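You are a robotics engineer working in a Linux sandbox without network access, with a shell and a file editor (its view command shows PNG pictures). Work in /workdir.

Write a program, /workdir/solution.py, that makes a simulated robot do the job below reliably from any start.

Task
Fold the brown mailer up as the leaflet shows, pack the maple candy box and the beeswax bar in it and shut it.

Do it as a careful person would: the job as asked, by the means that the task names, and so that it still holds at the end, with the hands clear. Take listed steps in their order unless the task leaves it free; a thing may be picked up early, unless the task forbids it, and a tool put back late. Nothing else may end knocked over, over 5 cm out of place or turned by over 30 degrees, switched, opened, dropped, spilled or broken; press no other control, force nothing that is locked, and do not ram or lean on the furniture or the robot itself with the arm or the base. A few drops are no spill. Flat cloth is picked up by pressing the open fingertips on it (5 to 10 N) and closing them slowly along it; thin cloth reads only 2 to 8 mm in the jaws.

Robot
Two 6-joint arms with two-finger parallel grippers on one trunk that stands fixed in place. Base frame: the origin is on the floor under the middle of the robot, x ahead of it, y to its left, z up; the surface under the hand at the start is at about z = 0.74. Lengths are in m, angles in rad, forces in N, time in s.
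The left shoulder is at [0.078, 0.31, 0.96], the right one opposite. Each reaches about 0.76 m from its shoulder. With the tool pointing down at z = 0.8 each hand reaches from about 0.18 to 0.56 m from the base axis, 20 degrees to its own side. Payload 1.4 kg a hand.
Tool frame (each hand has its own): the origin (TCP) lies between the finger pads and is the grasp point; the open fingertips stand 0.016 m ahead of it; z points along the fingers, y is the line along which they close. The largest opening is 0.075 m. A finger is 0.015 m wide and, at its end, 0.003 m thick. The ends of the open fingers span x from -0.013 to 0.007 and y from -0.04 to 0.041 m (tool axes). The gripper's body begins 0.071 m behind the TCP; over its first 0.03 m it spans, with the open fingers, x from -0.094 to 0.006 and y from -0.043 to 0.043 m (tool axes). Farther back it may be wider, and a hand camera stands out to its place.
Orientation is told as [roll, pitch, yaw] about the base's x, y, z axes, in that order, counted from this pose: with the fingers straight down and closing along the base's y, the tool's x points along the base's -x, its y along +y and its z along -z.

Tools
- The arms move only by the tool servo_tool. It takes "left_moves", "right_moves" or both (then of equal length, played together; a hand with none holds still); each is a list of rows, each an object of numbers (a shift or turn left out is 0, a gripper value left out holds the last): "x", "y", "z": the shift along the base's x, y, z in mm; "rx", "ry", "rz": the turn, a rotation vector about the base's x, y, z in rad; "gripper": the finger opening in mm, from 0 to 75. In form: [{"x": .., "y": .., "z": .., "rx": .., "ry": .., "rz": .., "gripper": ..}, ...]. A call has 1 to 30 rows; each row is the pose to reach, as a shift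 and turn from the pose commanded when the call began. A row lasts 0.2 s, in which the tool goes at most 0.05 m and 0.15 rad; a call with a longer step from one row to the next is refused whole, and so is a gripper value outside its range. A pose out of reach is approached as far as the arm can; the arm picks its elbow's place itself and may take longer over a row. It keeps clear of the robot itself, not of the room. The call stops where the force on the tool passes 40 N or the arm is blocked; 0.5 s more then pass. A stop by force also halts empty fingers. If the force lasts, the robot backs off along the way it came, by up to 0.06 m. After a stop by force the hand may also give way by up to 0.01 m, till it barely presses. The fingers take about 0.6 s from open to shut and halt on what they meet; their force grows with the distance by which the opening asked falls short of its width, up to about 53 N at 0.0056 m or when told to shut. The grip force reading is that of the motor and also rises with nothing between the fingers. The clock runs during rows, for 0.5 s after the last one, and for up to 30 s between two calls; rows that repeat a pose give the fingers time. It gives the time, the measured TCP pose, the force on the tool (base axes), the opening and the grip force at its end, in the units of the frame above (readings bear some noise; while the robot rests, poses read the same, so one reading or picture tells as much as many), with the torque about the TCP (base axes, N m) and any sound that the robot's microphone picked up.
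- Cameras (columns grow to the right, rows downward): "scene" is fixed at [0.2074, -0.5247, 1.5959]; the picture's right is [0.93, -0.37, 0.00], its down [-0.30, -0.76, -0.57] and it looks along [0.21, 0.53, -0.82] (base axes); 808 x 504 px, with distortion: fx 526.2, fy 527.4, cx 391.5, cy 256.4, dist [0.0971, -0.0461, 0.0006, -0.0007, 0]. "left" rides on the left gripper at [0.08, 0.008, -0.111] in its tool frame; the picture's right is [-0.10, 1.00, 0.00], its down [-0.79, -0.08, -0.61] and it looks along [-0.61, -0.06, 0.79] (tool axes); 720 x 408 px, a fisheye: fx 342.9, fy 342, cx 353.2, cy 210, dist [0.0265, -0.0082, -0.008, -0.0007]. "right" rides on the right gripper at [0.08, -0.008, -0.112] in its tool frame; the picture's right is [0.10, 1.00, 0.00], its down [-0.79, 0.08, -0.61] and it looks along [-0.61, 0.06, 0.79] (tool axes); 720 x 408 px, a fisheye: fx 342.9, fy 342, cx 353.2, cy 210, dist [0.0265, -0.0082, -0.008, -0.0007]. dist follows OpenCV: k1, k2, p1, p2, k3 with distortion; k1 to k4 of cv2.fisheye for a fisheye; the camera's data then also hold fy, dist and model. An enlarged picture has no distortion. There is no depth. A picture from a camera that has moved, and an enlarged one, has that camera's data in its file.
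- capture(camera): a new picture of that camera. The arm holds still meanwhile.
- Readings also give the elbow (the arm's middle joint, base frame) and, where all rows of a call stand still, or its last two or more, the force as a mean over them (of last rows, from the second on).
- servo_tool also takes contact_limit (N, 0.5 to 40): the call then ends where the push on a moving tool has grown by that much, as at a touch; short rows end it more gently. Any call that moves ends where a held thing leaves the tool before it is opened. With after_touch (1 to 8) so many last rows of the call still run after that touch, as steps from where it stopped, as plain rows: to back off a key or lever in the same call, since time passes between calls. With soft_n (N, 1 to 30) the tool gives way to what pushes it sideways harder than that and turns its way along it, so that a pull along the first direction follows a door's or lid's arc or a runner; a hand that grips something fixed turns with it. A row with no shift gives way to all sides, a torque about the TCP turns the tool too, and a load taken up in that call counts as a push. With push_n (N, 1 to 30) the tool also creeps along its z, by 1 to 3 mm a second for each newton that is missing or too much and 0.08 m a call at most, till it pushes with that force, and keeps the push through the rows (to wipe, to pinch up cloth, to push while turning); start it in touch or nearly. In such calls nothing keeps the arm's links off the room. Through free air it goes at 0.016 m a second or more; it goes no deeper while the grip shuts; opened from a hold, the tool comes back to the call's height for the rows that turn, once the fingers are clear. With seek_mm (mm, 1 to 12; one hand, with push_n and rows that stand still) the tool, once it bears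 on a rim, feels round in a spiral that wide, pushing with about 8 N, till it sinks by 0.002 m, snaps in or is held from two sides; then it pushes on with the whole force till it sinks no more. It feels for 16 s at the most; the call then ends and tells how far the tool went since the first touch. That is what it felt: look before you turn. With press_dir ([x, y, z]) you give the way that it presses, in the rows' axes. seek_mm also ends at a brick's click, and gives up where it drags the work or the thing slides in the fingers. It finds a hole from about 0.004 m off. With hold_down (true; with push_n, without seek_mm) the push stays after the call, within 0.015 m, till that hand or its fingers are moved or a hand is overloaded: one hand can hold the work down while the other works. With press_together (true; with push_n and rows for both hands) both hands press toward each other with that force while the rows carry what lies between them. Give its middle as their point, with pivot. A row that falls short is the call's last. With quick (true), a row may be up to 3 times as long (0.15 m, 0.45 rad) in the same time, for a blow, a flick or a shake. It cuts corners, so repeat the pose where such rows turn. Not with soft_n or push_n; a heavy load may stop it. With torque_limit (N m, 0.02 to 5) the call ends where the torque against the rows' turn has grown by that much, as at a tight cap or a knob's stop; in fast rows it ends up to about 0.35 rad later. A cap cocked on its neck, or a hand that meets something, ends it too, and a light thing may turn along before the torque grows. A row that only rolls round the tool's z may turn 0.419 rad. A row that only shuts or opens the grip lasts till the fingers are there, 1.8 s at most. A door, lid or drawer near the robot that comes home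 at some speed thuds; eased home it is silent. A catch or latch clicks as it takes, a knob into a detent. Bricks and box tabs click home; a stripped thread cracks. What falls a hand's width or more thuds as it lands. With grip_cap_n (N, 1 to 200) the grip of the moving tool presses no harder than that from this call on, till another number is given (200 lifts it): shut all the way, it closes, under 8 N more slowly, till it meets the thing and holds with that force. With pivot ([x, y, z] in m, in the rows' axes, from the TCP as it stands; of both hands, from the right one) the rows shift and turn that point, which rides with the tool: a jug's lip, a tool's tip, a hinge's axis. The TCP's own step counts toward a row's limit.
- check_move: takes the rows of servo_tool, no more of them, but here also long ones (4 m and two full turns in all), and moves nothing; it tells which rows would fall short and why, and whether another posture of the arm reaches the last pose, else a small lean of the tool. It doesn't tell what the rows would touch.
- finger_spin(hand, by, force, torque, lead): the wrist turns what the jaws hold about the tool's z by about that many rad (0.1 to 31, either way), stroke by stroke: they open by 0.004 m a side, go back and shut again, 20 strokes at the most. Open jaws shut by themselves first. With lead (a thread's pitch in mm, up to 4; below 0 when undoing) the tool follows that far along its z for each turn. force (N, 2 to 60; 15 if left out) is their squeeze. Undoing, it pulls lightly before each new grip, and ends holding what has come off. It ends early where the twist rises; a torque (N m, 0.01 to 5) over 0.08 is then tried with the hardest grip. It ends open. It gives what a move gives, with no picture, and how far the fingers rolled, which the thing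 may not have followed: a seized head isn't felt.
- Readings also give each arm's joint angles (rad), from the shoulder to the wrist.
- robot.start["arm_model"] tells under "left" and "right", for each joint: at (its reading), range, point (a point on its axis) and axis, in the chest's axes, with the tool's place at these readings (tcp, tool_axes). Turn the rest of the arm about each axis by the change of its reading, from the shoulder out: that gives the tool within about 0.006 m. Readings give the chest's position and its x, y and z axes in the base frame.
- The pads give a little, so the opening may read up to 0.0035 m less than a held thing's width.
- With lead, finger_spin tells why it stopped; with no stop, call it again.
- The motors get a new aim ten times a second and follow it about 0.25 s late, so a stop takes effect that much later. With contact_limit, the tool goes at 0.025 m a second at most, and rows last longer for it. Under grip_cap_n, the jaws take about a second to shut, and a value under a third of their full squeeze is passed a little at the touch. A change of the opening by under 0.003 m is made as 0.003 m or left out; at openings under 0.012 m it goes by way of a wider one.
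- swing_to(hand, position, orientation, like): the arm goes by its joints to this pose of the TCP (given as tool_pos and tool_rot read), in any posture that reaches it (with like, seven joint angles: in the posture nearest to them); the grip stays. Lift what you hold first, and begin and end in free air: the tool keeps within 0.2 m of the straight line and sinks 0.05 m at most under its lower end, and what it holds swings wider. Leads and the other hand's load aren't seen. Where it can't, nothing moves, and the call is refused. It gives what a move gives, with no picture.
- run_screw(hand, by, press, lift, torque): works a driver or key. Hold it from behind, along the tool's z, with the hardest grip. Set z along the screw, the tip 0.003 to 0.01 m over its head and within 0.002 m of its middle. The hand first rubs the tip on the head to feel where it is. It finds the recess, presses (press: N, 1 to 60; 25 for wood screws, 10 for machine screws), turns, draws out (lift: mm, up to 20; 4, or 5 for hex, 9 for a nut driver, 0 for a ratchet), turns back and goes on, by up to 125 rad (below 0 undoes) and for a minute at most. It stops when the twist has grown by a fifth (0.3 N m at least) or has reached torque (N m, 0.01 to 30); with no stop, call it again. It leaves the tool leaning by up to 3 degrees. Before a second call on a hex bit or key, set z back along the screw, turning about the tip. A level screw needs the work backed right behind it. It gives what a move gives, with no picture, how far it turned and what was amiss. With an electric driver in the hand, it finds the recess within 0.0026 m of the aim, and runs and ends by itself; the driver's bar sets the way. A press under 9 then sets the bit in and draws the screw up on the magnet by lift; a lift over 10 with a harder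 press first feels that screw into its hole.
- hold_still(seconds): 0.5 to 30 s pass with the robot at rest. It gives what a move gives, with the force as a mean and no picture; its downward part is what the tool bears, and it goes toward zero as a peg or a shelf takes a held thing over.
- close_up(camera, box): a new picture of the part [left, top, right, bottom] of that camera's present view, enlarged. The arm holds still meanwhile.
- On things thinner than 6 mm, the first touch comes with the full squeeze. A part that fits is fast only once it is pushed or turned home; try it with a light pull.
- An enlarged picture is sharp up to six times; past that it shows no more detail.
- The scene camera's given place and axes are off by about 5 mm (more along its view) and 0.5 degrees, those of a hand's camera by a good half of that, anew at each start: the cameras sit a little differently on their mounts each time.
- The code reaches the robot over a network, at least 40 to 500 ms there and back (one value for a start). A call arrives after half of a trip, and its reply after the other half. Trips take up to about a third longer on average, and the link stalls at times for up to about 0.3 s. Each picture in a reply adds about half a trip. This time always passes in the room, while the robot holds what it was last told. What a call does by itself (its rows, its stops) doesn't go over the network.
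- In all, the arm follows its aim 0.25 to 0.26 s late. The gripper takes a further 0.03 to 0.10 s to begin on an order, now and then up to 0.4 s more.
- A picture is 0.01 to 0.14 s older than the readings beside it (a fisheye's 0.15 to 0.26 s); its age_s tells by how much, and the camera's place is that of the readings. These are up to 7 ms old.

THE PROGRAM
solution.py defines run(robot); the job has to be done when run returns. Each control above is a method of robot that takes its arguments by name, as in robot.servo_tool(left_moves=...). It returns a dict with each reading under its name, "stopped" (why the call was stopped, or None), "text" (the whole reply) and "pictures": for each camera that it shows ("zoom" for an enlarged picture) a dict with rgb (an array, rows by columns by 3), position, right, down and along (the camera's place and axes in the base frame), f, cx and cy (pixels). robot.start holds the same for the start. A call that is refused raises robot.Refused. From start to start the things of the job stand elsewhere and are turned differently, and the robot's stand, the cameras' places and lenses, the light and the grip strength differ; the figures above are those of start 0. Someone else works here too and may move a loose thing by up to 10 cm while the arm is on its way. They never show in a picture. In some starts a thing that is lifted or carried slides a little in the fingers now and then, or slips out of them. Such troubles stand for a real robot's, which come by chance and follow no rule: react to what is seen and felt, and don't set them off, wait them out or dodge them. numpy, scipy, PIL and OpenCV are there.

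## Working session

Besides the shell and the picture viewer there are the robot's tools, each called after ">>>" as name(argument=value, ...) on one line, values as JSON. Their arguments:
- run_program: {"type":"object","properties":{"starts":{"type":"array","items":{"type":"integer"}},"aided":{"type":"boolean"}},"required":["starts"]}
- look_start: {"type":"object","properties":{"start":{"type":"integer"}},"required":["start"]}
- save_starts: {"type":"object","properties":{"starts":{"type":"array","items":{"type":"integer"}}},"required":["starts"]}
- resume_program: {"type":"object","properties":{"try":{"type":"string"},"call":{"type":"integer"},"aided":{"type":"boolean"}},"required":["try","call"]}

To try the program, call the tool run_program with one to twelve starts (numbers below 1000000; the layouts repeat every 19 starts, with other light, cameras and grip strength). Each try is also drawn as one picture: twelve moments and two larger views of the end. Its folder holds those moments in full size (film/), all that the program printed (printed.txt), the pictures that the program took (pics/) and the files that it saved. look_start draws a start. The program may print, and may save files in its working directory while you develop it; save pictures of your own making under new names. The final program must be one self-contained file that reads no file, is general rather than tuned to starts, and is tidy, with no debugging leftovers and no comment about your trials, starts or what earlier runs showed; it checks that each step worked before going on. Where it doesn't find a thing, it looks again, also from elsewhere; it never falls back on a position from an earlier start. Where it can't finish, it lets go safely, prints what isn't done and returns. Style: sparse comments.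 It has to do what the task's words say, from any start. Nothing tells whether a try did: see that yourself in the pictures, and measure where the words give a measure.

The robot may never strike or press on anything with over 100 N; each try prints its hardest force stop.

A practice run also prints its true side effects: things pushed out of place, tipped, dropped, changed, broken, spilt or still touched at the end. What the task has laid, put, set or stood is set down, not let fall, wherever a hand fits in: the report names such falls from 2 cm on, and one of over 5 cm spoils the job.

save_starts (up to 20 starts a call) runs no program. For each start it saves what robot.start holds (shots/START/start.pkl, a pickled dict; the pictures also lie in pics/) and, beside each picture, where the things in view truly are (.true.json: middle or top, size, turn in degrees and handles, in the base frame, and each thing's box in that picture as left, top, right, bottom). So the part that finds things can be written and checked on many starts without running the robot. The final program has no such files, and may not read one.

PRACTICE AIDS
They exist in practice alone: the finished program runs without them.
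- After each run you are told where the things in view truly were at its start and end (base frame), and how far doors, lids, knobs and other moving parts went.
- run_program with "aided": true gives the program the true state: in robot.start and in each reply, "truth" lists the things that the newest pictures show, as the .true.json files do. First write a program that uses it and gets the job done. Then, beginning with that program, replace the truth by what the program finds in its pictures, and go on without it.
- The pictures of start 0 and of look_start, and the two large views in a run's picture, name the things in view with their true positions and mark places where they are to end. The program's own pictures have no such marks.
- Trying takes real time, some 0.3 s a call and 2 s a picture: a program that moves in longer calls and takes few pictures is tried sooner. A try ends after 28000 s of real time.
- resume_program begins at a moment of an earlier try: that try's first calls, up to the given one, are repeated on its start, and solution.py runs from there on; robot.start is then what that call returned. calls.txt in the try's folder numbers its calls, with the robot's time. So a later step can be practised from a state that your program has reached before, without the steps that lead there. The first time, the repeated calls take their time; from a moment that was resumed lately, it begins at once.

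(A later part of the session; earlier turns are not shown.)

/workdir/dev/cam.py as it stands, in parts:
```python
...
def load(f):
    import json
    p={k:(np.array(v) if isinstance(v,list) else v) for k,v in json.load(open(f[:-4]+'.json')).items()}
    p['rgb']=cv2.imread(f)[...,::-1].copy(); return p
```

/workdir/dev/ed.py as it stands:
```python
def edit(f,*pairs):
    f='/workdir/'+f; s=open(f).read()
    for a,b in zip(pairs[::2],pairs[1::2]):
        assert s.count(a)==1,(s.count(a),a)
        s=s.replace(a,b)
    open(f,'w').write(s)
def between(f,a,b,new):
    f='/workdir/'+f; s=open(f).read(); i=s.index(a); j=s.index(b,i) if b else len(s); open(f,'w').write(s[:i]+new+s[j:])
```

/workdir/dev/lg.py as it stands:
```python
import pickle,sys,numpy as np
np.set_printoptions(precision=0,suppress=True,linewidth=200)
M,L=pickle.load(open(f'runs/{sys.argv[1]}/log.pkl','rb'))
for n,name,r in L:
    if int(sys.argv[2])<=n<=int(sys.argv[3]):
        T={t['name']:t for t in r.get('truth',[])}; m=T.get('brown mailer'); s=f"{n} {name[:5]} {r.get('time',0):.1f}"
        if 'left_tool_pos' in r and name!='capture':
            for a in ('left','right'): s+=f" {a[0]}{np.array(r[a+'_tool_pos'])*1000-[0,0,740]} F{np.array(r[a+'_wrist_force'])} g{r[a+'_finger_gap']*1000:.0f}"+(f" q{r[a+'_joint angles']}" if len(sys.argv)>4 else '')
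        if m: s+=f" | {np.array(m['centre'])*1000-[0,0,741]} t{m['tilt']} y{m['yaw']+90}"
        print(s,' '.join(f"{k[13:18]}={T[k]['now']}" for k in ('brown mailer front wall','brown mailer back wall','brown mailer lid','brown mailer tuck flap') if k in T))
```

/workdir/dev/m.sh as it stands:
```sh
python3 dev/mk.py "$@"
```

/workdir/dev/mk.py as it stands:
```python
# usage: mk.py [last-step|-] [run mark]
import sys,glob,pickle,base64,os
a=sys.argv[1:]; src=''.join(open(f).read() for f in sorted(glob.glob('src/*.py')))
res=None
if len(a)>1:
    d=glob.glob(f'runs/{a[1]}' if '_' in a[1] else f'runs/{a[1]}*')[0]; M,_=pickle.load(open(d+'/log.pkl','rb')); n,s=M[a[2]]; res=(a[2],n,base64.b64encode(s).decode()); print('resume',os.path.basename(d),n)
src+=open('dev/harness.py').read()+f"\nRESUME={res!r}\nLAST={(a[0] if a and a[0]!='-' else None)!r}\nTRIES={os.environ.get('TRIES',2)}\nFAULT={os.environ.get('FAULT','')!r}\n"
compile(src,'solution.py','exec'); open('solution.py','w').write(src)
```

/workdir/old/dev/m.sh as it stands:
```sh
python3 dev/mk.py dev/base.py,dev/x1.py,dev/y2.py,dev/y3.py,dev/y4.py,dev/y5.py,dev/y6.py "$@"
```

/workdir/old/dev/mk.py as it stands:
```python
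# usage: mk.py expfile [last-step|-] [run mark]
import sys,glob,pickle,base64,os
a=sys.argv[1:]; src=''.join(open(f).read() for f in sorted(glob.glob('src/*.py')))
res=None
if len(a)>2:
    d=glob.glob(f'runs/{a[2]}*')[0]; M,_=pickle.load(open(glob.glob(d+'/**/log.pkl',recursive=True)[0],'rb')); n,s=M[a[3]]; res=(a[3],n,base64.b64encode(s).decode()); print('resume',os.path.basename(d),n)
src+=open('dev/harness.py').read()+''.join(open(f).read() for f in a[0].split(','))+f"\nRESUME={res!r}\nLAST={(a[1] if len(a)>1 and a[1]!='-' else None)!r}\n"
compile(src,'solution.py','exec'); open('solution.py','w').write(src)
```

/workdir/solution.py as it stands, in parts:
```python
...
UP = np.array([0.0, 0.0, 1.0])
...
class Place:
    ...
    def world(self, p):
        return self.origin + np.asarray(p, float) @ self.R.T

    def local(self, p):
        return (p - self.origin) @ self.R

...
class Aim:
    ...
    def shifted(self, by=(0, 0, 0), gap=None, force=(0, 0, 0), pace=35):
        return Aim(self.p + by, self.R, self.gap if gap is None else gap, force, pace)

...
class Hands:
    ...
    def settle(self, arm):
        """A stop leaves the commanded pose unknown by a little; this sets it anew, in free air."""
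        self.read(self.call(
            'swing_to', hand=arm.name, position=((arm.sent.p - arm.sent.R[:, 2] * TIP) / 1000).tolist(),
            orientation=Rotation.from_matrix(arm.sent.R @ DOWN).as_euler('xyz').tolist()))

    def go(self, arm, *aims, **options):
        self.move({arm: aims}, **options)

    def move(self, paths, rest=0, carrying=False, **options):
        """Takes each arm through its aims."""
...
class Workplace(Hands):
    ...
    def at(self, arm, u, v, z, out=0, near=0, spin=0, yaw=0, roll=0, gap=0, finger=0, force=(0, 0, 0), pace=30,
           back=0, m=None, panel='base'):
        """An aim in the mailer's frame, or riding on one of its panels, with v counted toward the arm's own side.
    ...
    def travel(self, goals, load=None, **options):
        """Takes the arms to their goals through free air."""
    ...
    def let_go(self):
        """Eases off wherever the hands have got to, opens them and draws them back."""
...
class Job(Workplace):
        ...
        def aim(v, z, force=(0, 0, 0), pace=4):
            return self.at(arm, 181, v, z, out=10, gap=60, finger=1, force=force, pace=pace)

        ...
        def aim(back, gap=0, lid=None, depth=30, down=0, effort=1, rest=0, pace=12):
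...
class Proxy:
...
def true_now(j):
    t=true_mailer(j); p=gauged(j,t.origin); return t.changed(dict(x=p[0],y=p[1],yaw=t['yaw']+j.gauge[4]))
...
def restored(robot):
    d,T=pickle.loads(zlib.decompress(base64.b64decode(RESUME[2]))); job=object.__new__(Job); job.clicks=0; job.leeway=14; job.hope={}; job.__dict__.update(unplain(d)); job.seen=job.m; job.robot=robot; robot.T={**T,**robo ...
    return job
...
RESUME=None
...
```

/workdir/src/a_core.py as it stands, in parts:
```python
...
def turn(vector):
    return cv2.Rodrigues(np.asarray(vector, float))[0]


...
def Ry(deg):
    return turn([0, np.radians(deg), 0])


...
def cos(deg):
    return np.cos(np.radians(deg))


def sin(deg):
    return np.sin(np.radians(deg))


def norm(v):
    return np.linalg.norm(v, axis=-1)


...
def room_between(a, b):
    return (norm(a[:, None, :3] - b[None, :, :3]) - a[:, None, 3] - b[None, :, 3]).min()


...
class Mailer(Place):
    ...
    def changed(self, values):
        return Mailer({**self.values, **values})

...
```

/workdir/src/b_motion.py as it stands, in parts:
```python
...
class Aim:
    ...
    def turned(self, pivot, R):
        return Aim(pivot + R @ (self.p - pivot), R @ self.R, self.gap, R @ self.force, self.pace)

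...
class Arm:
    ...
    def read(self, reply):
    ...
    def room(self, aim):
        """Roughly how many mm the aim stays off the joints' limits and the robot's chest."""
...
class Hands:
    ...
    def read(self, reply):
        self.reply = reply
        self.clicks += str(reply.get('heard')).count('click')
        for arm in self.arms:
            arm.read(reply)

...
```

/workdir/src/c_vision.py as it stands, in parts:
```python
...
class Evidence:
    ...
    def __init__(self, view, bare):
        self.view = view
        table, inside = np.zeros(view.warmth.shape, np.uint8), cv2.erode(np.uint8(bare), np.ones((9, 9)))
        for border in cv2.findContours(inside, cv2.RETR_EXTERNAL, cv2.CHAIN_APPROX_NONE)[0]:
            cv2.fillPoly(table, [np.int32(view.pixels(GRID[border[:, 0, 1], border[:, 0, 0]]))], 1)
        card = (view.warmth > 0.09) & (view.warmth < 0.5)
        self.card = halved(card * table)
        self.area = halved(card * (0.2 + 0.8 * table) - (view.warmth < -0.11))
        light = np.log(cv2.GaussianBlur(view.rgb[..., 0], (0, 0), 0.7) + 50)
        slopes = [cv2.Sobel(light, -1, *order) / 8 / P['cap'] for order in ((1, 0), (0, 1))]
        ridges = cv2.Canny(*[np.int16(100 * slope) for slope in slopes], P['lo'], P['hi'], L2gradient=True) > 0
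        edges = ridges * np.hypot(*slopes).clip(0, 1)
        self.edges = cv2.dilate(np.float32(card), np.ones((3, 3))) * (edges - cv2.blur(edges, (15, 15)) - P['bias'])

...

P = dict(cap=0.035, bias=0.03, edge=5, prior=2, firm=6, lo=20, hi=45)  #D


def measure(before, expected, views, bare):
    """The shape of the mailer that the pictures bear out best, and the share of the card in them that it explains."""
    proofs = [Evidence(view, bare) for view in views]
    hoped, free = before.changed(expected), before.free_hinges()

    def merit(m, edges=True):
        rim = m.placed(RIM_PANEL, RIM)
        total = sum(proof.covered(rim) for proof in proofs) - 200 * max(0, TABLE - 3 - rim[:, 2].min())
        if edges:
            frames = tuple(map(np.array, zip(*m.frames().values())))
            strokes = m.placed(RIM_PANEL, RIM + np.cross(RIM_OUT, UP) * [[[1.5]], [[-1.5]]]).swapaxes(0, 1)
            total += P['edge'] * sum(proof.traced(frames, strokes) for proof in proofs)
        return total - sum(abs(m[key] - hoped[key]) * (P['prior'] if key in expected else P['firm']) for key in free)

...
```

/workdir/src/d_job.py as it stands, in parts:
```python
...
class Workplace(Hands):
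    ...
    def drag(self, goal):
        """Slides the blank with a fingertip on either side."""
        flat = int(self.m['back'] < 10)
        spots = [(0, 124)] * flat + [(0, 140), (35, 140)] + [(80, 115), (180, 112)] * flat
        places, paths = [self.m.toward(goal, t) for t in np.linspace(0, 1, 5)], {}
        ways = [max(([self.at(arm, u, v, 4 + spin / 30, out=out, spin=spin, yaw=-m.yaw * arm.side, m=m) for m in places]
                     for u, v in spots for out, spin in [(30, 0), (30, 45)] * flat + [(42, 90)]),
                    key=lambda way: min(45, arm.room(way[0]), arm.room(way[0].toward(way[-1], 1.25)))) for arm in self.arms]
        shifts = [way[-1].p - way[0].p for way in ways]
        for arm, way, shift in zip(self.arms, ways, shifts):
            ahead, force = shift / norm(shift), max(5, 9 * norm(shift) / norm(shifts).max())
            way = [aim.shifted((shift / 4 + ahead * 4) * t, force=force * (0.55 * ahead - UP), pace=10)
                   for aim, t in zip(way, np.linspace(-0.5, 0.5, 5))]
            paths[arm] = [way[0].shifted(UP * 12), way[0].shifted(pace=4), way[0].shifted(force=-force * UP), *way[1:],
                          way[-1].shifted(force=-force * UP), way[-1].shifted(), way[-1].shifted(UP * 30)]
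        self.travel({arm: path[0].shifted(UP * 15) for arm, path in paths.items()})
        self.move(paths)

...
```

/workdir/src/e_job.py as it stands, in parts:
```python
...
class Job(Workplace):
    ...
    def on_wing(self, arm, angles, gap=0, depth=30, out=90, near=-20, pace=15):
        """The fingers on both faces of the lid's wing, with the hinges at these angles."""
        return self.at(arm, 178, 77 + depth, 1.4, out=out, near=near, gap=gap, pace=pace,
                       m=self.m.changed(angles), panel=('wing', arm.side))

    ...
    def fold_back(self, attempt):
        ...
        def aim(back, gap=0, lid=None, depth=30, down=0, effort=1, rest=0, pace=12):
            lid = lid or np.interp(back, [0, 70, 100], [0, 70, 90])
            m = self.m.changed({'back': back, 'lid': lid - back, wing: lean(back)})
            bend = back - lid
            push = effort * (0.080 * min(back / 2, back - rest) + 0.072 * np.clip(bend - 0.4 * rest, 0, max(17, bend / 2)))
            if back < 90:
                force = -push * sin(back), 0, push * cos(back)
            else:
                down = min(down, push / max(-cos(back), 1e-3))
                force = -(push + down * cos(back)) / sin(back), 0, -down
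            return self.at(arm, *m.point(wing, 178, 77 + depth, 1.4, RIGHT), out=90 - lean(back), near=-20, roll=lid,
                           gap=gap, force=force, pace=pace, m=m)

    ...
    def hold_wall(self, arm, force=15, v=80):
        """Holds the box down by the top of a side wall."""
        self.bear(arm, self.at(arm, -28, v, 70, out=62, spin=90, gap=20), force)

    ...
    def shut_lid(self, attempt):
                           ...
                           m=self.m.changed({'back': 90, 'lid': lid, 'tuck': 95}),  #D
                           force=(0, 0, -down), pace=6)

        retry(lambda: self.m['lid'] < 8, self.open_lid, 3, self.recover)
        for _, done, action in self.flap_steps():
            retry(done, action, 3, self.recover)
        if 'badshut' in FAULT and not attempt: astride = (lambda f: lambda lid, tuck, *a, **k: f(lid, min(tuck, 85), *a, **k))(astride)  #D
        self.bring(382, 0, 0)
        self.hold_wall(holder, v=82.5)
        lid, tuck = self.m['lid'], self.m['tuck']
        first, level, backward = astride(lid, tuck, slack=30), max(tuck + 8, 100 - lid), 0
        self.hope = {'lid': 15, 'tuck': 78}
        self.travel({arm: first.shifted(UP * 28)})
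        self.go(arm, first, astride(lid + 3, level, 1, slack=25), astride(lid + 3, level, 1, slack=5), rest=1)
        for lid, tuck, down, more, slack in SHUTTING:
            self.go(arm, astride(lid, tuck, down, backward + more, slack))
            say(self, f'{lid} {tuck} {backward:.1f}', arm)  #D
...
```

```bash
cd /workdir && grep -B4 -A9 "!! 67" runs/102_start61/printed.txt | grep -v TROUBLE | cut -c1-175; python3 dev/lg.py 102_start61 65 69; echo; grep -B3 -A4 "slid off" runs/102_start61/printed.txt | cut -c1-175; echo; grep -B4 -A4 "!! 220" runs/102_start57/printed.txt | grep -v TROUBLE| cut -c1-175
```

```text
 56    91s = parkC    | 419,20,0,18d,t0 
   item beesw err 1.8 near 15 out 0 at [ 471.8 -345.3] off [2.3 0.9] 0
 60   103s grip       r [-44.9 352.7   2.3] e[-0.1 -0.1 -2.7] F[0.4 0.1 1.7] g40 | 419,20,0,18d,t0 
 65   113s = parkB    | 419,20,0,18d,t0 
   !! 67 ['stopped in row 25 (right hand): the force on the tool passed its limit at 40 N (the readings are from after the stop); the commanded pose is now the measured one']
   saw back 0 0 [-0.   0.4  0.2] 
   RETRY fold_back 1
 81   163s moved      | 377,12,1,4d,t0 
   saw back 1 0 [0.6 0.1 0.2] 
 89   191s moved      | 366,16,1,-3d,t0 
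   saw back 2 0 [ 0.5  0.2 -0.2] 
 97   217s moved      | 335,15,1,-13d,t0 
   saw back 3 0 [0.7 0.2 0.1] 
65 servo 113.3 l[460. 422.  68.] F[ 0. -1. -2.] g75 r[ 470. -404.   65.] F[-0.  0. -2.] g75 | [419.  20.   0.] t0 y18.0 lid=-0.23740520841757387
66 servo 118.8 l[379. 144.  43.] F[0. 1. 1.] g0 r[ 512. -113.   48.] F[-0. -0.  1.] g0 | [419.  20.   0.] t0 y18.0 back =-0.0
67 servo 124.7 l[366. 149.  17.] F[-1.  1.  3.] g0 r[ 369. -146.   21.] F[-0. -0.  1.] g0 | [402.  21.   0.] t0 y14.0 front=0.0 back =-0.0
68 servo 126.5 l[366. 145.  20.] F[-0. -0.  2.] g12 r[ 376. -145.   24.] F[-0.  0.  0.] g12 | [402.  21.   1.] t0 y14.0 front=0.0 back =-0.0
69 servo 129.0 l[367. 182.  97.] F[ 0.  0. -2.] g12 r[ 376. -145.   24.] F[-1. -0.  0.] g12 | [402.  21.   1.] t0 y14.0 front=0.0

   saw tuck 20 0 [-0.2  1.  -0.1] 
372  1031s = tuck     | 397,12,1,1d,t0 back=91? lid=-13? tuck=77?
374  1040s hold       l [-59.3 116.6  17.8] e[-31.3  34.1 -52.2] F[-0.2  0.4  0.6] g20 | 397,12,0,1d,t0 Lt=94
   TROUBLE the holding hand slid off
   saw shut 21 0 [-0.5  0.8 -0.1] 
   RETRY shut_lid 1
387  1066s hold       l [-28.7  82.9  68.4] e[-0.7  0.4 -1.6] F[ 0.9  0.7 17. ] g20 | 397,12,0,1d,t0 
390  1074s 12 110 0.0 r [ 27.9  -3.7 147.5] e[ 5.7 -3.7  5.7] F[-2.6  0.9  1.1] g45 | 397,12,0,1d,t0 lid=3 tuck=113

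215   543s up         l [ 28.4  80.7 110.7] e[-1.3 -1.5  1.8] F[-1.3  1.7  1.5] g72 | 380,-15,2,0d,t1 Lo=82 Lt=6 Li=6 Ro=1
216   546s 102        l [33.4 39.2 63. ] e[ 3.7 -1.4  4.3] F[-1.3  1.5  4.2] g68 | 380,-17,0,0d,t0 Lfe=97 Lbe=94 Lo=91 Lt=91 Li=13
217   550s squeezed   l [31.1 66.4 23.9] e[  1.3 -13.1   6.9] F[  1.5 -13.2  -0.7] g11 | 378,-10,3,1d,t1 Lfe=90 Lbe=90 Lt=69 Li=110
219   554s palm       l [29.7 74.3 16.2] e[ -0.3 -10.7   4.2] F[-8.1 -1.1 25.5] g9 | 378,-10,0,1d,t0 Lt=76 Li=104
   !! 220 ['heard: click, click', 'stopped in row 1 (left hand): the force on the tool passed its limit at 49 N (the readings are from after the stop); the commanded pose is n
   saw rollL 10 156 [-0.4 -0.3 -0.5] 
231   571s = rollL    | 378,-9,0,1d,t0 front=88? back=88? Lt=94 Li=85
234   584s take front r [-55.6  44.9  33.1] e[-0.4 -0.1 -1.3] F[ 0.3 -0.7  0.6] g2 | 377,-9,1,1d,t0 
```

```bash
cd /workdir && cat > dev/dr.py <<'E'
import pickle,sys,glob,re,numpy as np
from scipy.spatial.transform import Rotation as Ro
np.set_printoptions(precision=0,suppress=True,linewidth=200)
def M(r):
    for t in r.get('truth',[]):
        if t['name']=='brown mailer': return np.r_[np.array(t['centre'][:2])*1000,t['yaw']+90]
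def Rz(a): a=np.radians(a); return np.array([[np.cos(a),-np.sin(a)],[np.sin(a),np.cos(a)]])
for d in sorted(sum((glob.glob(f'runs/{n}_*') for n in sys.argv[1:]),[])):
    L={n:r for n,name,r in pickle.load(open(d+'/log.pkl','rb'))[1]}; txt=open(d+'/printed.txt').read().split('= front')[0]
    for n in sorted([int(x) for x in re.findall(r'(\d+) +\d+s moved',txt)]+[int(x) for x in re.findall(r'!! (\d+) .{0,20}stopped',txt)]):
        k=n-1
        while L[k]['left_tool_pos'][2]<0.77: k-=1
        a,b=M(L[k]),M(L[n]); s=f"{d[5:].replace('_start','/')} {n} {a}->{b-a}"
        for arm in ('left','right'):
            def tip(r):
                R=Ro.from_euler('xyz',r[arm+'_tool_rot']).as_matrix()@np.diag([-1,1,-1]); return (np.array(r[arm+'_tool_pos'])*1000+R[:,2]*16)[:2],R
            p,R=tip(L[k]); q,_=tip(L[n]); loc=Rz(-a[2])@(p-a[:2]); got=b[:2]+Rz(b[2])@loc-p
            s+=f" | sp{np.degrees(np.arctan2(abs(R[2,0]),abs(R[2,1]))):.0f} {loc} {np.linalg.norm(got):.0f}/{np.linalg.norm(q-p):.0f}"
        print(s.replace('. ',' ').replace('.]',']'), 'STOP' if L[n]['stopped'] else '')
E
python3 dev/dr.py 101 102
```

```text
101/40 68 [301 -56  24]->[ 25  56 -28] | sp87 [ 14 144] 113/155 | sp90 [  43 -146] 47/120 
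101/40 76 [326   0  -4]->[-13   8  -8] | sp2 [ -2 123] 7/16 | sp89 [  44 -138] 33/63 
101/40 117 [312   6 -13]->[85 -3 14] | sp88 [-12 135] 52/65 | sp90 [ -17 -142] 119/143 
101/40 125 [397   3   1]->[-24  -4  -1] | sp88 [  1 143] 22/14 | sp89 [   4 -135] 27/13 
101/42 68 [419  20  18]->[-24  -9  -4] | sp4 [ -1 124] 17/14 | sp87 [  53 -143] 36/205 
101/42 77 [395  11  14]->[-16  -2 -13] | sp4 [ -5 123] 12/20 | sp88 [  51 -143] 50/166 
101/42 85 [379   9   1]->[-21   0  -5] | sp5 [  2 123] 10/5 | sp87 [  44 -140] 34/104 
101/42 93 [358   9  -4]->[-19   1 -14] | sp5 [ -4 122] 11/18 | sp86 [   3 -125] 49/60 
101/42 133 [338  11 -19]->[44 -1 10] | sp88 [ -6 135] 21/29 | sp85 [ -23 -145] 68/150 
101/42 141 [382  10  -9]->[18 -8 10] | sp87 [  1 140] 9/13 | sp86 [ -14 -141] 44/62 
101/48 68 [346  96  28]->[   0 -102  -33] | sp86 [ -9 140] 112/144 | sp86 [  56 -135] 164/217 
101/48 76 [346  -6  -5]->[-34  21 -12] | sp3 [  1 121] 18/20 | sp86 [   5 -130] 66/65 
101/48 116 [310  17 -18]->[ 57 -18  13] | sp87 [ -6 141] 29/46 | sp84 [  13 -149] 93/158 
101/48 124 [367  -1  -5]->[11  1  5] | sp87 [  2 140] 2/5 | sp85 [  -9 -142] 23/44 
101/49 67 [279  23 -11]->[ 15 -20  -7] | sp48 [ -6 125] 38/50 | sp90 [  32 -138] 20/22 
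101/49 108 [293   4 -19]->[77  8 10] | sp87 [ -6 133] 56/72 | sp89 [  11 -149] 103/193 
101/49 116 [370  12  -9]->[ 21 -15   9] | sp87 [  1 143] 13/21 | sp90 [  -9 -138] 46/65 
101/50 67 [307 -23 -16]->[-8 28  6] | sp44 [  3 118] 37/49 | sp86 [  39 -148] 30/58 
101/50 75 [299   5 -10]->[-17   9  -6] | sp45 [  1 121] 8/10 | sp86 [  39 -143] 34/36 
101/50 117 [283  13 -17]->[79 -8 10] | sp90 [ -8 135] 56/79 | sp85 [  13 -151] 106/185 
101/50 125 [362   5  -7]->[14 -1  8] | sp90 [ -1 138] 5/5 | sp86 [  -5 -144] 34/54 
101/51 102 [307   4 -19]->[48  8  9] | sp89 [ -4 134] 30/48 | sp89 [  18 -144] 71/160 
101/51 110 [355  12 -10]->[ 28 -14  10] | sp89 [ -0 141] 12/22 | sp88 [  -9 -136] 54/77 
101/52 68 [ 370 -143  -12]->[-52 172  -5] | sp4 [  4 102] 175/201 | sp8 [  92 -140] 180/220 
101/52 76 [318  29 -17]->[  7 -22  -1] | sp3 [ -3 126] 24/30 | sp51 [  25 -126] 22/31 
101/52 118 [327   6 -19]->[63 -2 15] | sp86 [ -8 139] 27/29 | sp86 [ -23 -136] 98/141 
101/53 68 [373   7  26]->[ -1   0 -20] | sp49 [-15 124] 43/73 | sp88 [  52 -143] 54/184 
101/53 76 [372   7   6]->[-12   4  -8] | sp6 [ -4 120] 7/13 | sp89 [  51 -140] 32/131 
101/53 84 [360  11  -2]->[-38  -1 -13] | sp6 [ -2 123] 11/12 | sp88 [   8 -124] 66/73 
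101/53 125 [322  12 -16]->[50 -5  8] | sp86 [ -8 135] 31/46 | sp87 [ -21 -139] 69/147 
101/53 133 [372   7  -8]->[14 -4  9] | sp86 [  1 136] 8/6 | sp87 [ -11 -139] 36/58 
101/54 67 [371  26   1]->[-43 -24 -13] | sp1 [  0 131] 30/38 | sp86 [  48 -137] 81/115 
101/54 109 [332   2 -13]->[57 -4 11] | sp89 [ -2 138] 31/40 | sp84 [ -19 -147] 85/122 
101/55 70 [255   2 -23]->[41 14  5] | sp44 [-10 117] 35/54 | sp86 [  69 -124] 56/85 
101/55 124 [291  15 -19]->[74 -8 10] | sp89 [ -9 135] 51/68 | sp86 [  14 -147] 100/182 
101/55 132 [366   6  -8]->[16 -5  9] | sp89 [ -1 141] 7/10 | sp86 [ -14 -140] 39/61 
102/51 102 [307   3 -19]->[13  6 -2] | sp89 [ -4 134] 18/22 | sp89 [  18 -145] 11/51 STOP
102/51 115 [319  10 -21]->[60 -7 15] | sp88 [ -2 136] 25/28 | sp88 [  15 -143] 98/164 
102/51 123 [379   3  -6]->[ 1 -3  7] | sp89 [  5 136] 16/16 | sp88 [  -1 -137] 18/33 
102/52 68 [ 370 -143  -12]->[-53 171  -5] | sp2 [  8 101] 174/204 | sp8 [  92 -137] 179/219 
102/52 76 [317  28 -17]->[  8 -19  -1] | sp3 [ -2 126] 22/30 | sp51 [  26 -127] 20/28 
102/52 118 [330   7 -19]->[63 -1 17] | sp86 [-10 140] 22/28 | sp87 [ -22 -136] 102/135 
102/54 67 [371  26   1]->[-37 -23 -11] | sp0 [ -0 131] 28/36 | sp85 [  48 -138] 71/115 
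102/54 75 [334   3 -10]->[-7  4 -7] | sp0 [ -3 125] 8/18 | sp85 [   3 -127] 23/32 
102/54 116 [329   7 -18]->[45 -4  9] | sp90 [ -3 140] 24/29 | sp84 [ -18 -145] 68/137 
102/54 124 [374   3  -9]->[11 -6 10] | sp90 [  5 141] 14/11 | sp84 [  -9 -142] 37/52 
102/55 70 [255   2 -23]->[41 13  5] | sp44 [ -9 118] 35/54 | sp86 [  69 -124] 55/87 
102/55 124 [294  15 -19]->[71 -8 10] | sp89 [ -7 136] 48/65 | sp85 [  12 -148] 97/183 
102/55 132 [367   6  -8]->[16 -6  9] | sp89 [ -1 142] 8/11 | sp86 [ -13 -139] 39/59 
102/56 67 [243 -47 -30]->[62 60 14] | sp87 [-10 110] 77/97 | sp2 [ 170 -130] 137/165 
102/56 108 [303  14 -17]->[ 81 -17  11] | sp89 [-11 140] 56/77 | sp87 [  12 -142] 110/180 
102/56 116 [384  -3  -6]->[11 -3  7] | sp88 [ -4 141] 7/5 | sp87 [  -8 -139] 28/45 
102/57 67 [299 -36  -9]->[25 49 -8] | sp44 [ -9 118] 62/79 | sp90 [  -4 -131] 54/77 
102/57 108 [322  13 -19]->[ 66 -10  17] | sp89 [ -8 139] 25/33 | sp89 [ -23 -140] 108/154 
102/58 70 [337  -4 -17]->[-11  27  -1] | sp14 [  1 110] 28/34 | sp86 [  -3 -131] 31/37 
102/58 111 [328  24 -19]->[47 -6 10] | sp79 [ -2 132] 25/33 | sp85 [ -23 -146] 73/152 
102/58 119 [375  18  -9]->[16 -9 10] | sp79 [  2 135] 10/15 | sp85 [ -14 -142] 43/62 
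102/59 67 [301 -56  24]->[-14  51 -33] | sp89 [ 19 140] 83/146 | sp45 [  86 -117] 74/88 
102/59 75 [287  -5  -9]->[17 18 -7] | sp44 [ -9 120] 35/57 | sp89 [  38 -141] 17/28 
102/59 116 [302  11 -17]->[33  0  4] | sp88 [-11 137] 24/32 | sp90 [  15 -143] 43/94 STOP
102/59 129 [335  10 -13]->[58 -6 12] | sp89 [ -4 140] 29/31 | sp90 [ -16 -139] 87/117 
102/60 68 [364  88  24]->[-28 -94 -33] | sp43 [ -7 139] 94/123 | sp88 [  57 -132] 168/214 
102/60 76 [336  -6  -9]->[-11  20  -9] | sp1 [ -3 118] 18/29 | sp88 [   0 -128] 39/41 
102/60 116 [322  16 -20]->[41 -8  9] | sp88 [ -7 139] 20/34 | sp86 [ -22 -146] 65/161 
102/60 124 [363   8 -11]->[27 -8 13] | sp89 [ -2 140] 8/11 | sp87 [  -9 -141] 60/75 
102/61 67 [419  20  18]->[-17   1  -4] | sp4 [ -2 123] 9/14 | sp86 [  51 -145] 26/147 STOP
102/61 81 [402  21  14]->[-25  -9 -10] | sp4 [ -2 126] 6/14 | sp87 [  51 -143] 53/175 
102/61 89 [377  12   4]->[-11   4  -7] | sp4 [ -2 120] 6/14 | sp86 [  46 -141] 28/116 
102/61 97 [366  16  -3]->[-31  -1 -10] | sp4 [  2 124] 11/9 | sp86 [   4 -124] 52/66 
102/61 137 [330  12 -13]->[75 -1 13] | sp88 [ -9 137] 44/53 | sp84 [ -23 -144] 107/140 
```

```bash
cd /workdir && dev/m.sh back 102_start61 parkB && cat >> solution.py <<'E'
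def run(robot):
    j=restored(Proxy(robot,RESUME[1])); j.step='x'; R,L=j.right,j.left
    for name,out,spin,gap,F,ff,pace in (('now',42,90,0,9,.55,10),('F16',42,90,0,16,.55,10),('gap30',42,90,30,9,.55,10),('out20',20,90,0,9,.55,10),('noff',42,90,0,9,.2,10),('slow',42,90,0,9,.55,4),('F5',42,90,0,5,.55,10),('sp65',35,65,0,9,.55,10)):
        for sign in (-1,1):
            j.m=true_now(j); m0=j.m
            a=j.at(R,-sign*20,140,4+spin/30,out=out,spin=spin,yaw=m0.yaw,gap=gap); h=j.at(L,0,124,4,out=30,yaw=-m0.yaw)
            d=m0.R[:,0]*sign; f=F*(ff*d-UP)
            try:
                j.travel({R:a.shifted(UP*25),L:h.shifted(UP*25)})
                j.move({R:[a.shifted(UP*12),a.shifted(pace=4),a.shifted(force=-F*UP)],L:[h.shifted(UP*12),h.shifted(pace=4),h.shifted(force=-5*UP)]})
                p0=R.p.copy(); loc=true_now(j).local(p0); s=f'{name} {sign} {loc} F{R.force}'
                for k in (1,2):
                    j.go(R,a.shifted(d*25*k,force=f,pace=pace)); s+=f' | {(true_now(j).world(loc)-p0)@d:.0f}/{(R.p-p0)@d:.0f} F{R.force@m0.R} z{R.p[2]-740:.1f}'
                print(s)
                j.move({x:[x.aim.shifted(force=-5*UP),x.aim.shifted(),x.aim.shifted(UP*25)] for x in j.arms})
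            except Trouble as t: print(name,t); j.let_go(); [j.settle(x) for x in j.arms]
    print(' '*2500)
E
```

```text
resume 102_start61 65
```

>>> resume_program(try="102_start61", call=65, aided=true)

```text
start 61: the program ran to its end; ended at 270 s after 80 calls; force stops 0; side effects: none; picture: runs/103_start61/film.png
truly, at the start (base frame, m): brown mailer middle [0.419, 0.02, 0.741], turned -72.0 degrees; maple candy box middle [0.542, 0.26, 0.749], turned -105.0 degrees; brown mailer inside top [0.423, 0.021, 0.743], turned -72.0 degrees; beeswax bar middle [0.485, -0.336, 0.748], turned 107.0 degrees; brown mailer left inner wall middle [0.361, 0.2, 0.741], turned to 0.0 degrees (shut 90.0, open 0.0); brown mailer left wall top middle [0.372, 0.167, 0.741], turned to 0.0 degrees (shut 90.0, open 0.0); brown mailer left outer wall middle [0.382, 0.134, 0.741], turned to -0.0 degrees (shut 90.0, open 0.0); brown mailer left back ear middle [0.466, 0.149, 0.741], turned to 0.0 degrees (shut 90.0, open 0.0)
truly, at the end (base frame, m): brown mailer middle [0.411, 0.007, 0.742], turned -76.0 degrees; maple candy box middle [0.467, 0.418, 0.749], turned -179.0 degrees; brown mailer inside top [0.415, 0.008, 0.743], turned -76.0 degrees; beeswax bar middle [0.472, -0.402, 0.748], turned -180.0 degrees; brown mailer right wall top middle [0.45, -0.143, 0.742], turned to 0.3 degrees (shut 90.0, open 0.0); brown mailer left outer wall middle [0.381, 0.123, 0.741], turned to -0.0 degrees (shut 90.0, open 0.0); brown mailer left wall top middle [0.373, 0.157, 0.742], turned to 0.1 degrees (shut 90.0, open 0.0); brown mailer right outer wall middle [0.441, -0.109, 0.741], turned to -0.0 degrees (shut 90.0, open 0.0); brown mailer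 right inner wall middle [0.458, -0.176, 0.742], turned to 0.0 degrees (shut 90.0, open 0.0); brown mailer left inner wall middle [0.364, 0.19, 0.742], turned to -0.0 degrees (shut 90.0, open 0.0); brown mailer left back ear middle [0.466, 0.133, 0.742], turned to 0.0 degrees (shut 90.0, open 0.0); brown mailer left front ear middle [0.303, 0.092, 0.742], turned to 0.0 degrees (shut 90.0, open 0.0); brown mailer right back ear middle [0.52, -0.077, 0.742], turned to 0.0 degrees (shut 90.0, open 0.0); brown mailer right front ear middle [0.357, -0.119, 0.742], turned to 0.0 degrees (shut 90.0, open 0.0); brown mailer back wall middle [0.494, 0.029, 0.742], turned to -0.0 degrees (shut 90.0, open 0.0); brown mailer front wall middle [0.329, -0.014, 0.742], turned to 0.0 degrees (shut 90.0, open 0.0)
truly, parts that move: brown mailer left inner wall turns from 90 (shut) to 0 (open) degrees: 0 at the start, 0 to 0 on the way, -0 at the end; brown mailer left wall top turns from 90 (shut) to 0 (open) degrees: 0 at the start, 0 to 0.1 on the way, 0.1 at the end; brown mailer left outer wall turns from 90 (shut) to 0 (open) degrees: -0 at the start, -0 to -0 on the way, -0 at the end; brown mailer left back ear turns from 90 (shut) to 0 (open) degrees: 0 at the start, 0 to 0 on the way, 0 at the end; brown mailer right inner wall turns from 90 (shut) to 0 (open) degrees: 0 at the start, 0 to 0 on the way, 0 at the end; brown mailer right front ear turns from 90 (shut) to 0 (open) degrees: -0 at the start, -0 to -0 on the way, 0 at the end; brown mailer left front ear turns from 90 (shut) to 0 (open) degrees: -0 at the start, -0 to -0 on the way, 0 at the end; brown mailer right wall top turns from 90 (shut) to 0 (open) degrees: 0 at the start, 0 to 0.4 on the way, 0.3 at the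 end
```

```bash
cd /workdir && cat runs/$(ls runs | tail -1)/printed.txt | cut -c1-170 | grep -v '^ *$'
```

```text
now -1 [  20.7 -142.3    6.8] F[ 0.3 -1.1 12.8] | 14/26 F[5.9 0.2 8.3] z6.8 | 30/53 F[6.4 0.5 8.3] z6.7
now 1 [ -20.  -142.9    6.4] F[-0.5 -1.8 11.8] | 6/10 F[-7.8 -1.3 12.2] z6.8 | 29/49 F[-7.5  0.2 10. ] z6.9
F16 -1 [  21.4 -142.7    6.5] F[-1.  -1.2 19.6] | 20/30 F[ 7.7  0.  13.8] z4.9 | 49/65 F[ 7.4 -0.4 14.5] z4.8
F16 1 [ -18.3 -142.7    6.2] F[ 0.1 -2.4 21.2] | 9/10 F[-9.7 -1.  19.5] z6.8 | 44/55 F[-9.3 -0.3 16.5] z6.7
gap30 -1 [  19.6 -141.1    6.8] F[-1.4 -0.8 11.6] | 12/27 F[6.1 0.1 8.3] z7.2 | 18/72 F[ 1.3 -2.  11.6] z7.2
gap30 1 [ -19.8 -143.5    7. ] F[-0.3 -1.7 10.6] | 19/24 F[-7.  -0.6 10.4] z7.2 | 31/52 F[-6.5 -0.9  9.5] z7.1
out20 -1 [  18.1 -140.     4.6] F[ 0.   0.1 11. ] | 14/31 F[ 4.7 -0.1  7.5] z4.7 | 30/64 F[5.1 0.7 8.2] z4.5
out20 1 [ -20.5 -142.7    4.4] F[ 0.2 -0.2  9. ] | 9/24 F[-5.7 -0.1  8.1] z4.8 | 20/61 F[-5.2  0.7  6.8] z5.0
noff -1 [  19.9 -140.7    6.9] F[ 0.  -1.4 12.4] | 6/18 F[ 5.1 -0.1  5.6] z7.1 | 15/41 F[4.5 0.1 6.3] z7.5
noff 1 [ -20.1 -140.7    6.9] F[-0.7  0.  10.5] | 0/0 F[-6.8 -2.5 13.9] z6.7 | 1/1 F[-9.9 -3.5 17.1] z6.4
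slow -1 [  18.3 -139.5    6.9] F[-0.5 -0.1 10.8] | 15/27 F[4.6 0.3 6.6] z6.6 | 36/56 F[5.  1.2 9.1] z6.8
slow 1 [ -21.4 -139.3    6.9] F[ 0.5  0.1 10. ] | 9/10 F[-7.8  0.6 11.6] z7.0 | 33/53 F[-6.4  0.5  9.9] z7.1
F5 -1 [  19.2 -140.4    7.6] F[-0.5  0.5  5.8] | 5/24 F[ 3.4 -0.6  4.4] z7.2 | 11/50 F[ 3.2 -1.   4.1] z7.0
F5 1 [ -21.8 -139.7    7.2] F[ 0.3 -2.3  9.2] | 5/18 F[-4.2 -0.2  5.6] z7.6 | 14/51 F[-3.2 -0.2  5. ] z7.5
sp65 -1 [  19.6 -142.2    6.2] F[ 0.3 -0.4  9.4] | 15/27 F[ 6.1 -0.7  9.2] z6.1 | 34/75 F[-0.4  0.  10.9] z5.2
sp65 1 [ -19.5 -142.5    5.7] F[ 0.8 -1.8 14. ] | 5/9 F[-7.1  0.4 12.1] z5.8 | 25/45 F[-6.2  0.6  9.7] z6.0
```

```bash
cd /workdir && cat > /tmp/e2.py <<'E'
exec(open('dev/ed.py').read())
edit('src/e_job.py',"self.hold_wall(holder, v=82.5)","self.hold_wall(holder, v=81.5)")
edit('src/d_job.py',
'''        """Slides the blank with a fingertip on either side."""''',
'''        """Slides the blank with a fingertip on either side. The tips slip by a fifth, and more if pressed lightly."""''',
"""        ways = [max(([self.at(arm, u, v, 4 + spin / 30, out=out, spin=spin, yaw=-m.yaw * arm.side, m=m) for m in places]
""","""        ways = [max(([self.at(arm, u, v, 4 + spin / 30, out=out, spin=spin, yaw=-m.yaw * arm.side, m=m,
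                              force=(0, 0, -9 - spin / 10)) for m in places]
""",
"max(5, 9 * norm(shift) / norm(shifts).max())","max(5, norm(way[0].force) * norm(shift) / norm(shifts).max())")
edit('src/c_vision.py',
"/ 8 / P['cap'] for","/ 0.28 for",
"P['lo'], P['hi']","20, 45",
"- P['bias'])","- 0.03)",
"""P = dict(cap=0.035, bias=0.03, edge=5, prior=2, firm=6, lo=20, hi=45)  #D


""","",
"and the share of the card in them that it explains.","and the area in pixels that it does not explain.",
"P['edge'] *","5 *",
"(P['prior'] if key in expected else P['firm'])","(2 if key in expected else 6)")
E
python3 /tmp/e2.py; cat > dev/final.py <<'E'
import glob,ast,builtins
src=''.join(l for f in sorted(glob.glob('src/*.py')) for l in open(f) if not l.rstrip().endswith('#D'))
tree=ast.parse(src); open('solution.py','w').write(src)
bound={n.id for n in ast.walk(tree) if isinstance(n,ast.Name) and not isinstance(n.ctx,ast.Load)}|{n.name for n in ast.walk(tree) if isinstance(n,(ast.FunctionDef,ast.ClassDef,ast.ExceptHandler))}|{n.arg for n in ast.walk(tree) if isinstance(n,ast.arg)}|{(n.asname or n.name) for n in ast.walk(tree) if isinstance(n,ast.alias)}
used={n.id for n in ast.walk(tree) if isinstance(n,ast.Name) and isinstance(n.ctx,ast.Load)}; attrs={n.attr for n in ast.walk(tree) if isinstance(n,ast.Attribute) and isinstance(n.ctx,ast.Load)}
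print('undefined',used-bound-set(dir(builtins)),'unused',bound-used-attrs,'unread attrs',{n.attr for n in ast.walk(tree) if isinstance(n,ast.Attribute)}-attrs,'lines',src.count('\n'),'widest',max(map(len,src.split('\n'))))
E
python3 dev/final.py; awk 'length>120' solution.py | wc -l
```

```text
undefined set() unused {None, 'run', '_', '__getitem__'} unread attrs set() lines 1557 widest 128
10
```

```bash
cd /workdir && sed -i 's/^\(        view.arms = np.concatenate.*\)$/\1  #D/' src/d_job.py && python3 dev/final.py && awk 'length>120 {print FILENAME": "$0}' src/*.py | grep -v '#D$'
```

```text
undefined set() unused {None, '__getitem__', 'run', '_'} unread attrs set() lines 1556 widest 128
src/d_job.py:                     key=lambda way: min(45, arm.room(way[0]), arm.room(way[0].toward(way[-1], 1.25)))) for arm in self.arms]
src/e_job.py:             push = effort * (0.080 * min(back / 2, back - rest) + 0.072 * np.clip(bend - 0.4 * rest, 0, max(17, bend / 2)))
src/e_job.py:             angles = {'back': np.interp(tilt, [0, 40], [self.m['back'] + 5, 69]), 'lid': self.m['lid'] - 0.3 * tilt, wing: 35}
src/e_job.py:             return self.on_wing(arm, angles).turned(self.m.world([-54, 0, 1.4]), turn(-self.m.R[:, 1] * np.radians(tilt)))
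src/e_job.py:             return self.at(arm, -54 - radius * cos(angle) - 4 * sin(angle), 45, 1.4 + radius * sin(angle) - 2 * cos(angle),
src/e_job.py:         self.go(arm, *[aim(angle, rest=88, gap=70 - angle / 2) for angle in range(140, 60, -10)], aim(70, 95, 0, gap=35))
src/e_job.py:             room = min(arm.room(aim), arm.room(aim.shifted(UP * 45)), room_between(arm.balls(aim)[16:], self.m.balls()) + 10)
src/e_job.py:         self.go(arm, aim(-4, berth - 3 * way, 30, width + 7, pace=10), aim(-4, berth - 10 * way, 88, width + 7, pace=15))
src/e_job.py:         self.go(arm, *[aim(v, gap, 3) for v, gap in ((33, 36), (38, 46), (44, 54), (50, 60), (54, 66), (58, 74))], rest=2)
src/e_job.py:             *[step(f'roll the {arm.name} wall', lambda arm: self.m.rolled(arm.side), self.roll_side, arm) for arm in self.arms],
```

```bash
cd /workdir && cat > /tmp/e3.py <<'E'
exec(open('dev/ed.py').read())
edit('src/d_job.py',
"1.25)))) for arm in self.arms]","1.25))))\n                for arm in self.arms]")
edit('src/e_job.py',
"""            bend = back - lid
            push = effort * (0.080 * min(back / 2, back - rest) + 0.072 * np.clip(bend - 0.4 * rest, 0, max(17, bend / 2)))""",
"""            bend = np.clip(back - lid - 0.4 * rest, 0, max(17, (back - lid) / 2))
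            push = effort * (0.080 * min(back / 2, back - rest) + 0.072 * bend)""",
"""            angles = {'back': np.interp(tilt, [0, 40], [self.m['back'] + 5, 69]), 'lid': self.m['lid'] - 0.3 * tilt, wing: 35}
            return self.on_wing(arm, angles).turned(self.m.world([-54, 0, 1.4]), turn(-self.m.R[:, 1] * np.radians(tilt)))""",
"""            back = np.interp(tilt, [0, 40], [self.m['back'] + 5, 69])
            grip = self.on_wing(arm, {'back': back, 'lid': self.m['lid'] - 0.3 * tilt, wing: 35})
            return grip.turned(self.m.world([-54, 0, 1.4]), turn(-self.m.R[:, 1] * np.radians(tilt)))""",
"""            return self.at(arm, -54 - radius * cos(angle) - 4 * sin(angle), 45, 1.4 + radius * sin(angle) - 2 * cos(angle),
                           out=35, spin=90, roll=np.interp(angle, [30, 90, 140], [3, 15, 0]), gap=gap, finger=1, pace=8,
                           force=Ry(angle) @ [0.15 * push, 0, push], m=self.m.changed({'front': angle}))""",
"""            u, z = -54 - radius * cos(angle) - 4 * sin(angle), 1.4 + radius * sin(angle) - 2 * cos(angle)
            return self.at(arm, u, 45, z, out=35, spin=90, roll=np.interp(angle, [30, 90, 140], [3, 15, 0]), gap=gap,
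                           m=self.m.changed({'front': angle}),  #D
                           finger=1, force=Ry(angle) @ [0.15 * push, 0, push], pace=8)""",
"""        self.go(arm, *[aim(angle, rest=88, gap=70 - angle / 2) for angle in range(140, 60, -10)], aim(70, 95, 0, gap=35))""",
"""        self.go(arm, *[aim(angle, rest=88, gap=70 - angle / 2) for angle in range(140, 60, -10)],
                aim(70, 95, 0, gap=35))""",
"""arm.room(aim.shifted(UP * 45)), room_between(""","""arm.room(aim.shifted(UP * 45)),
                       room_between(""",
"""pace=10), aim(-4, berth - 10 * way""","""pace=10),
                aim(-4, berth - 10 * way""",
"""(54, 66), (58, 74))], rest=2)""","""(54, 66), (58, 74))],
                rest=2)""",
"""self.roll_side, arm) for arm in self.arms],""","""self.roll_side, arm)
              for arm in self.arms],""")
E
python3 /tmp/e3.py; python3 dev/final.py
```

```text
undefined set() unused {None, 'run', '_', '__getitem__'} unread attrs set() lines 1563 widest 120
```

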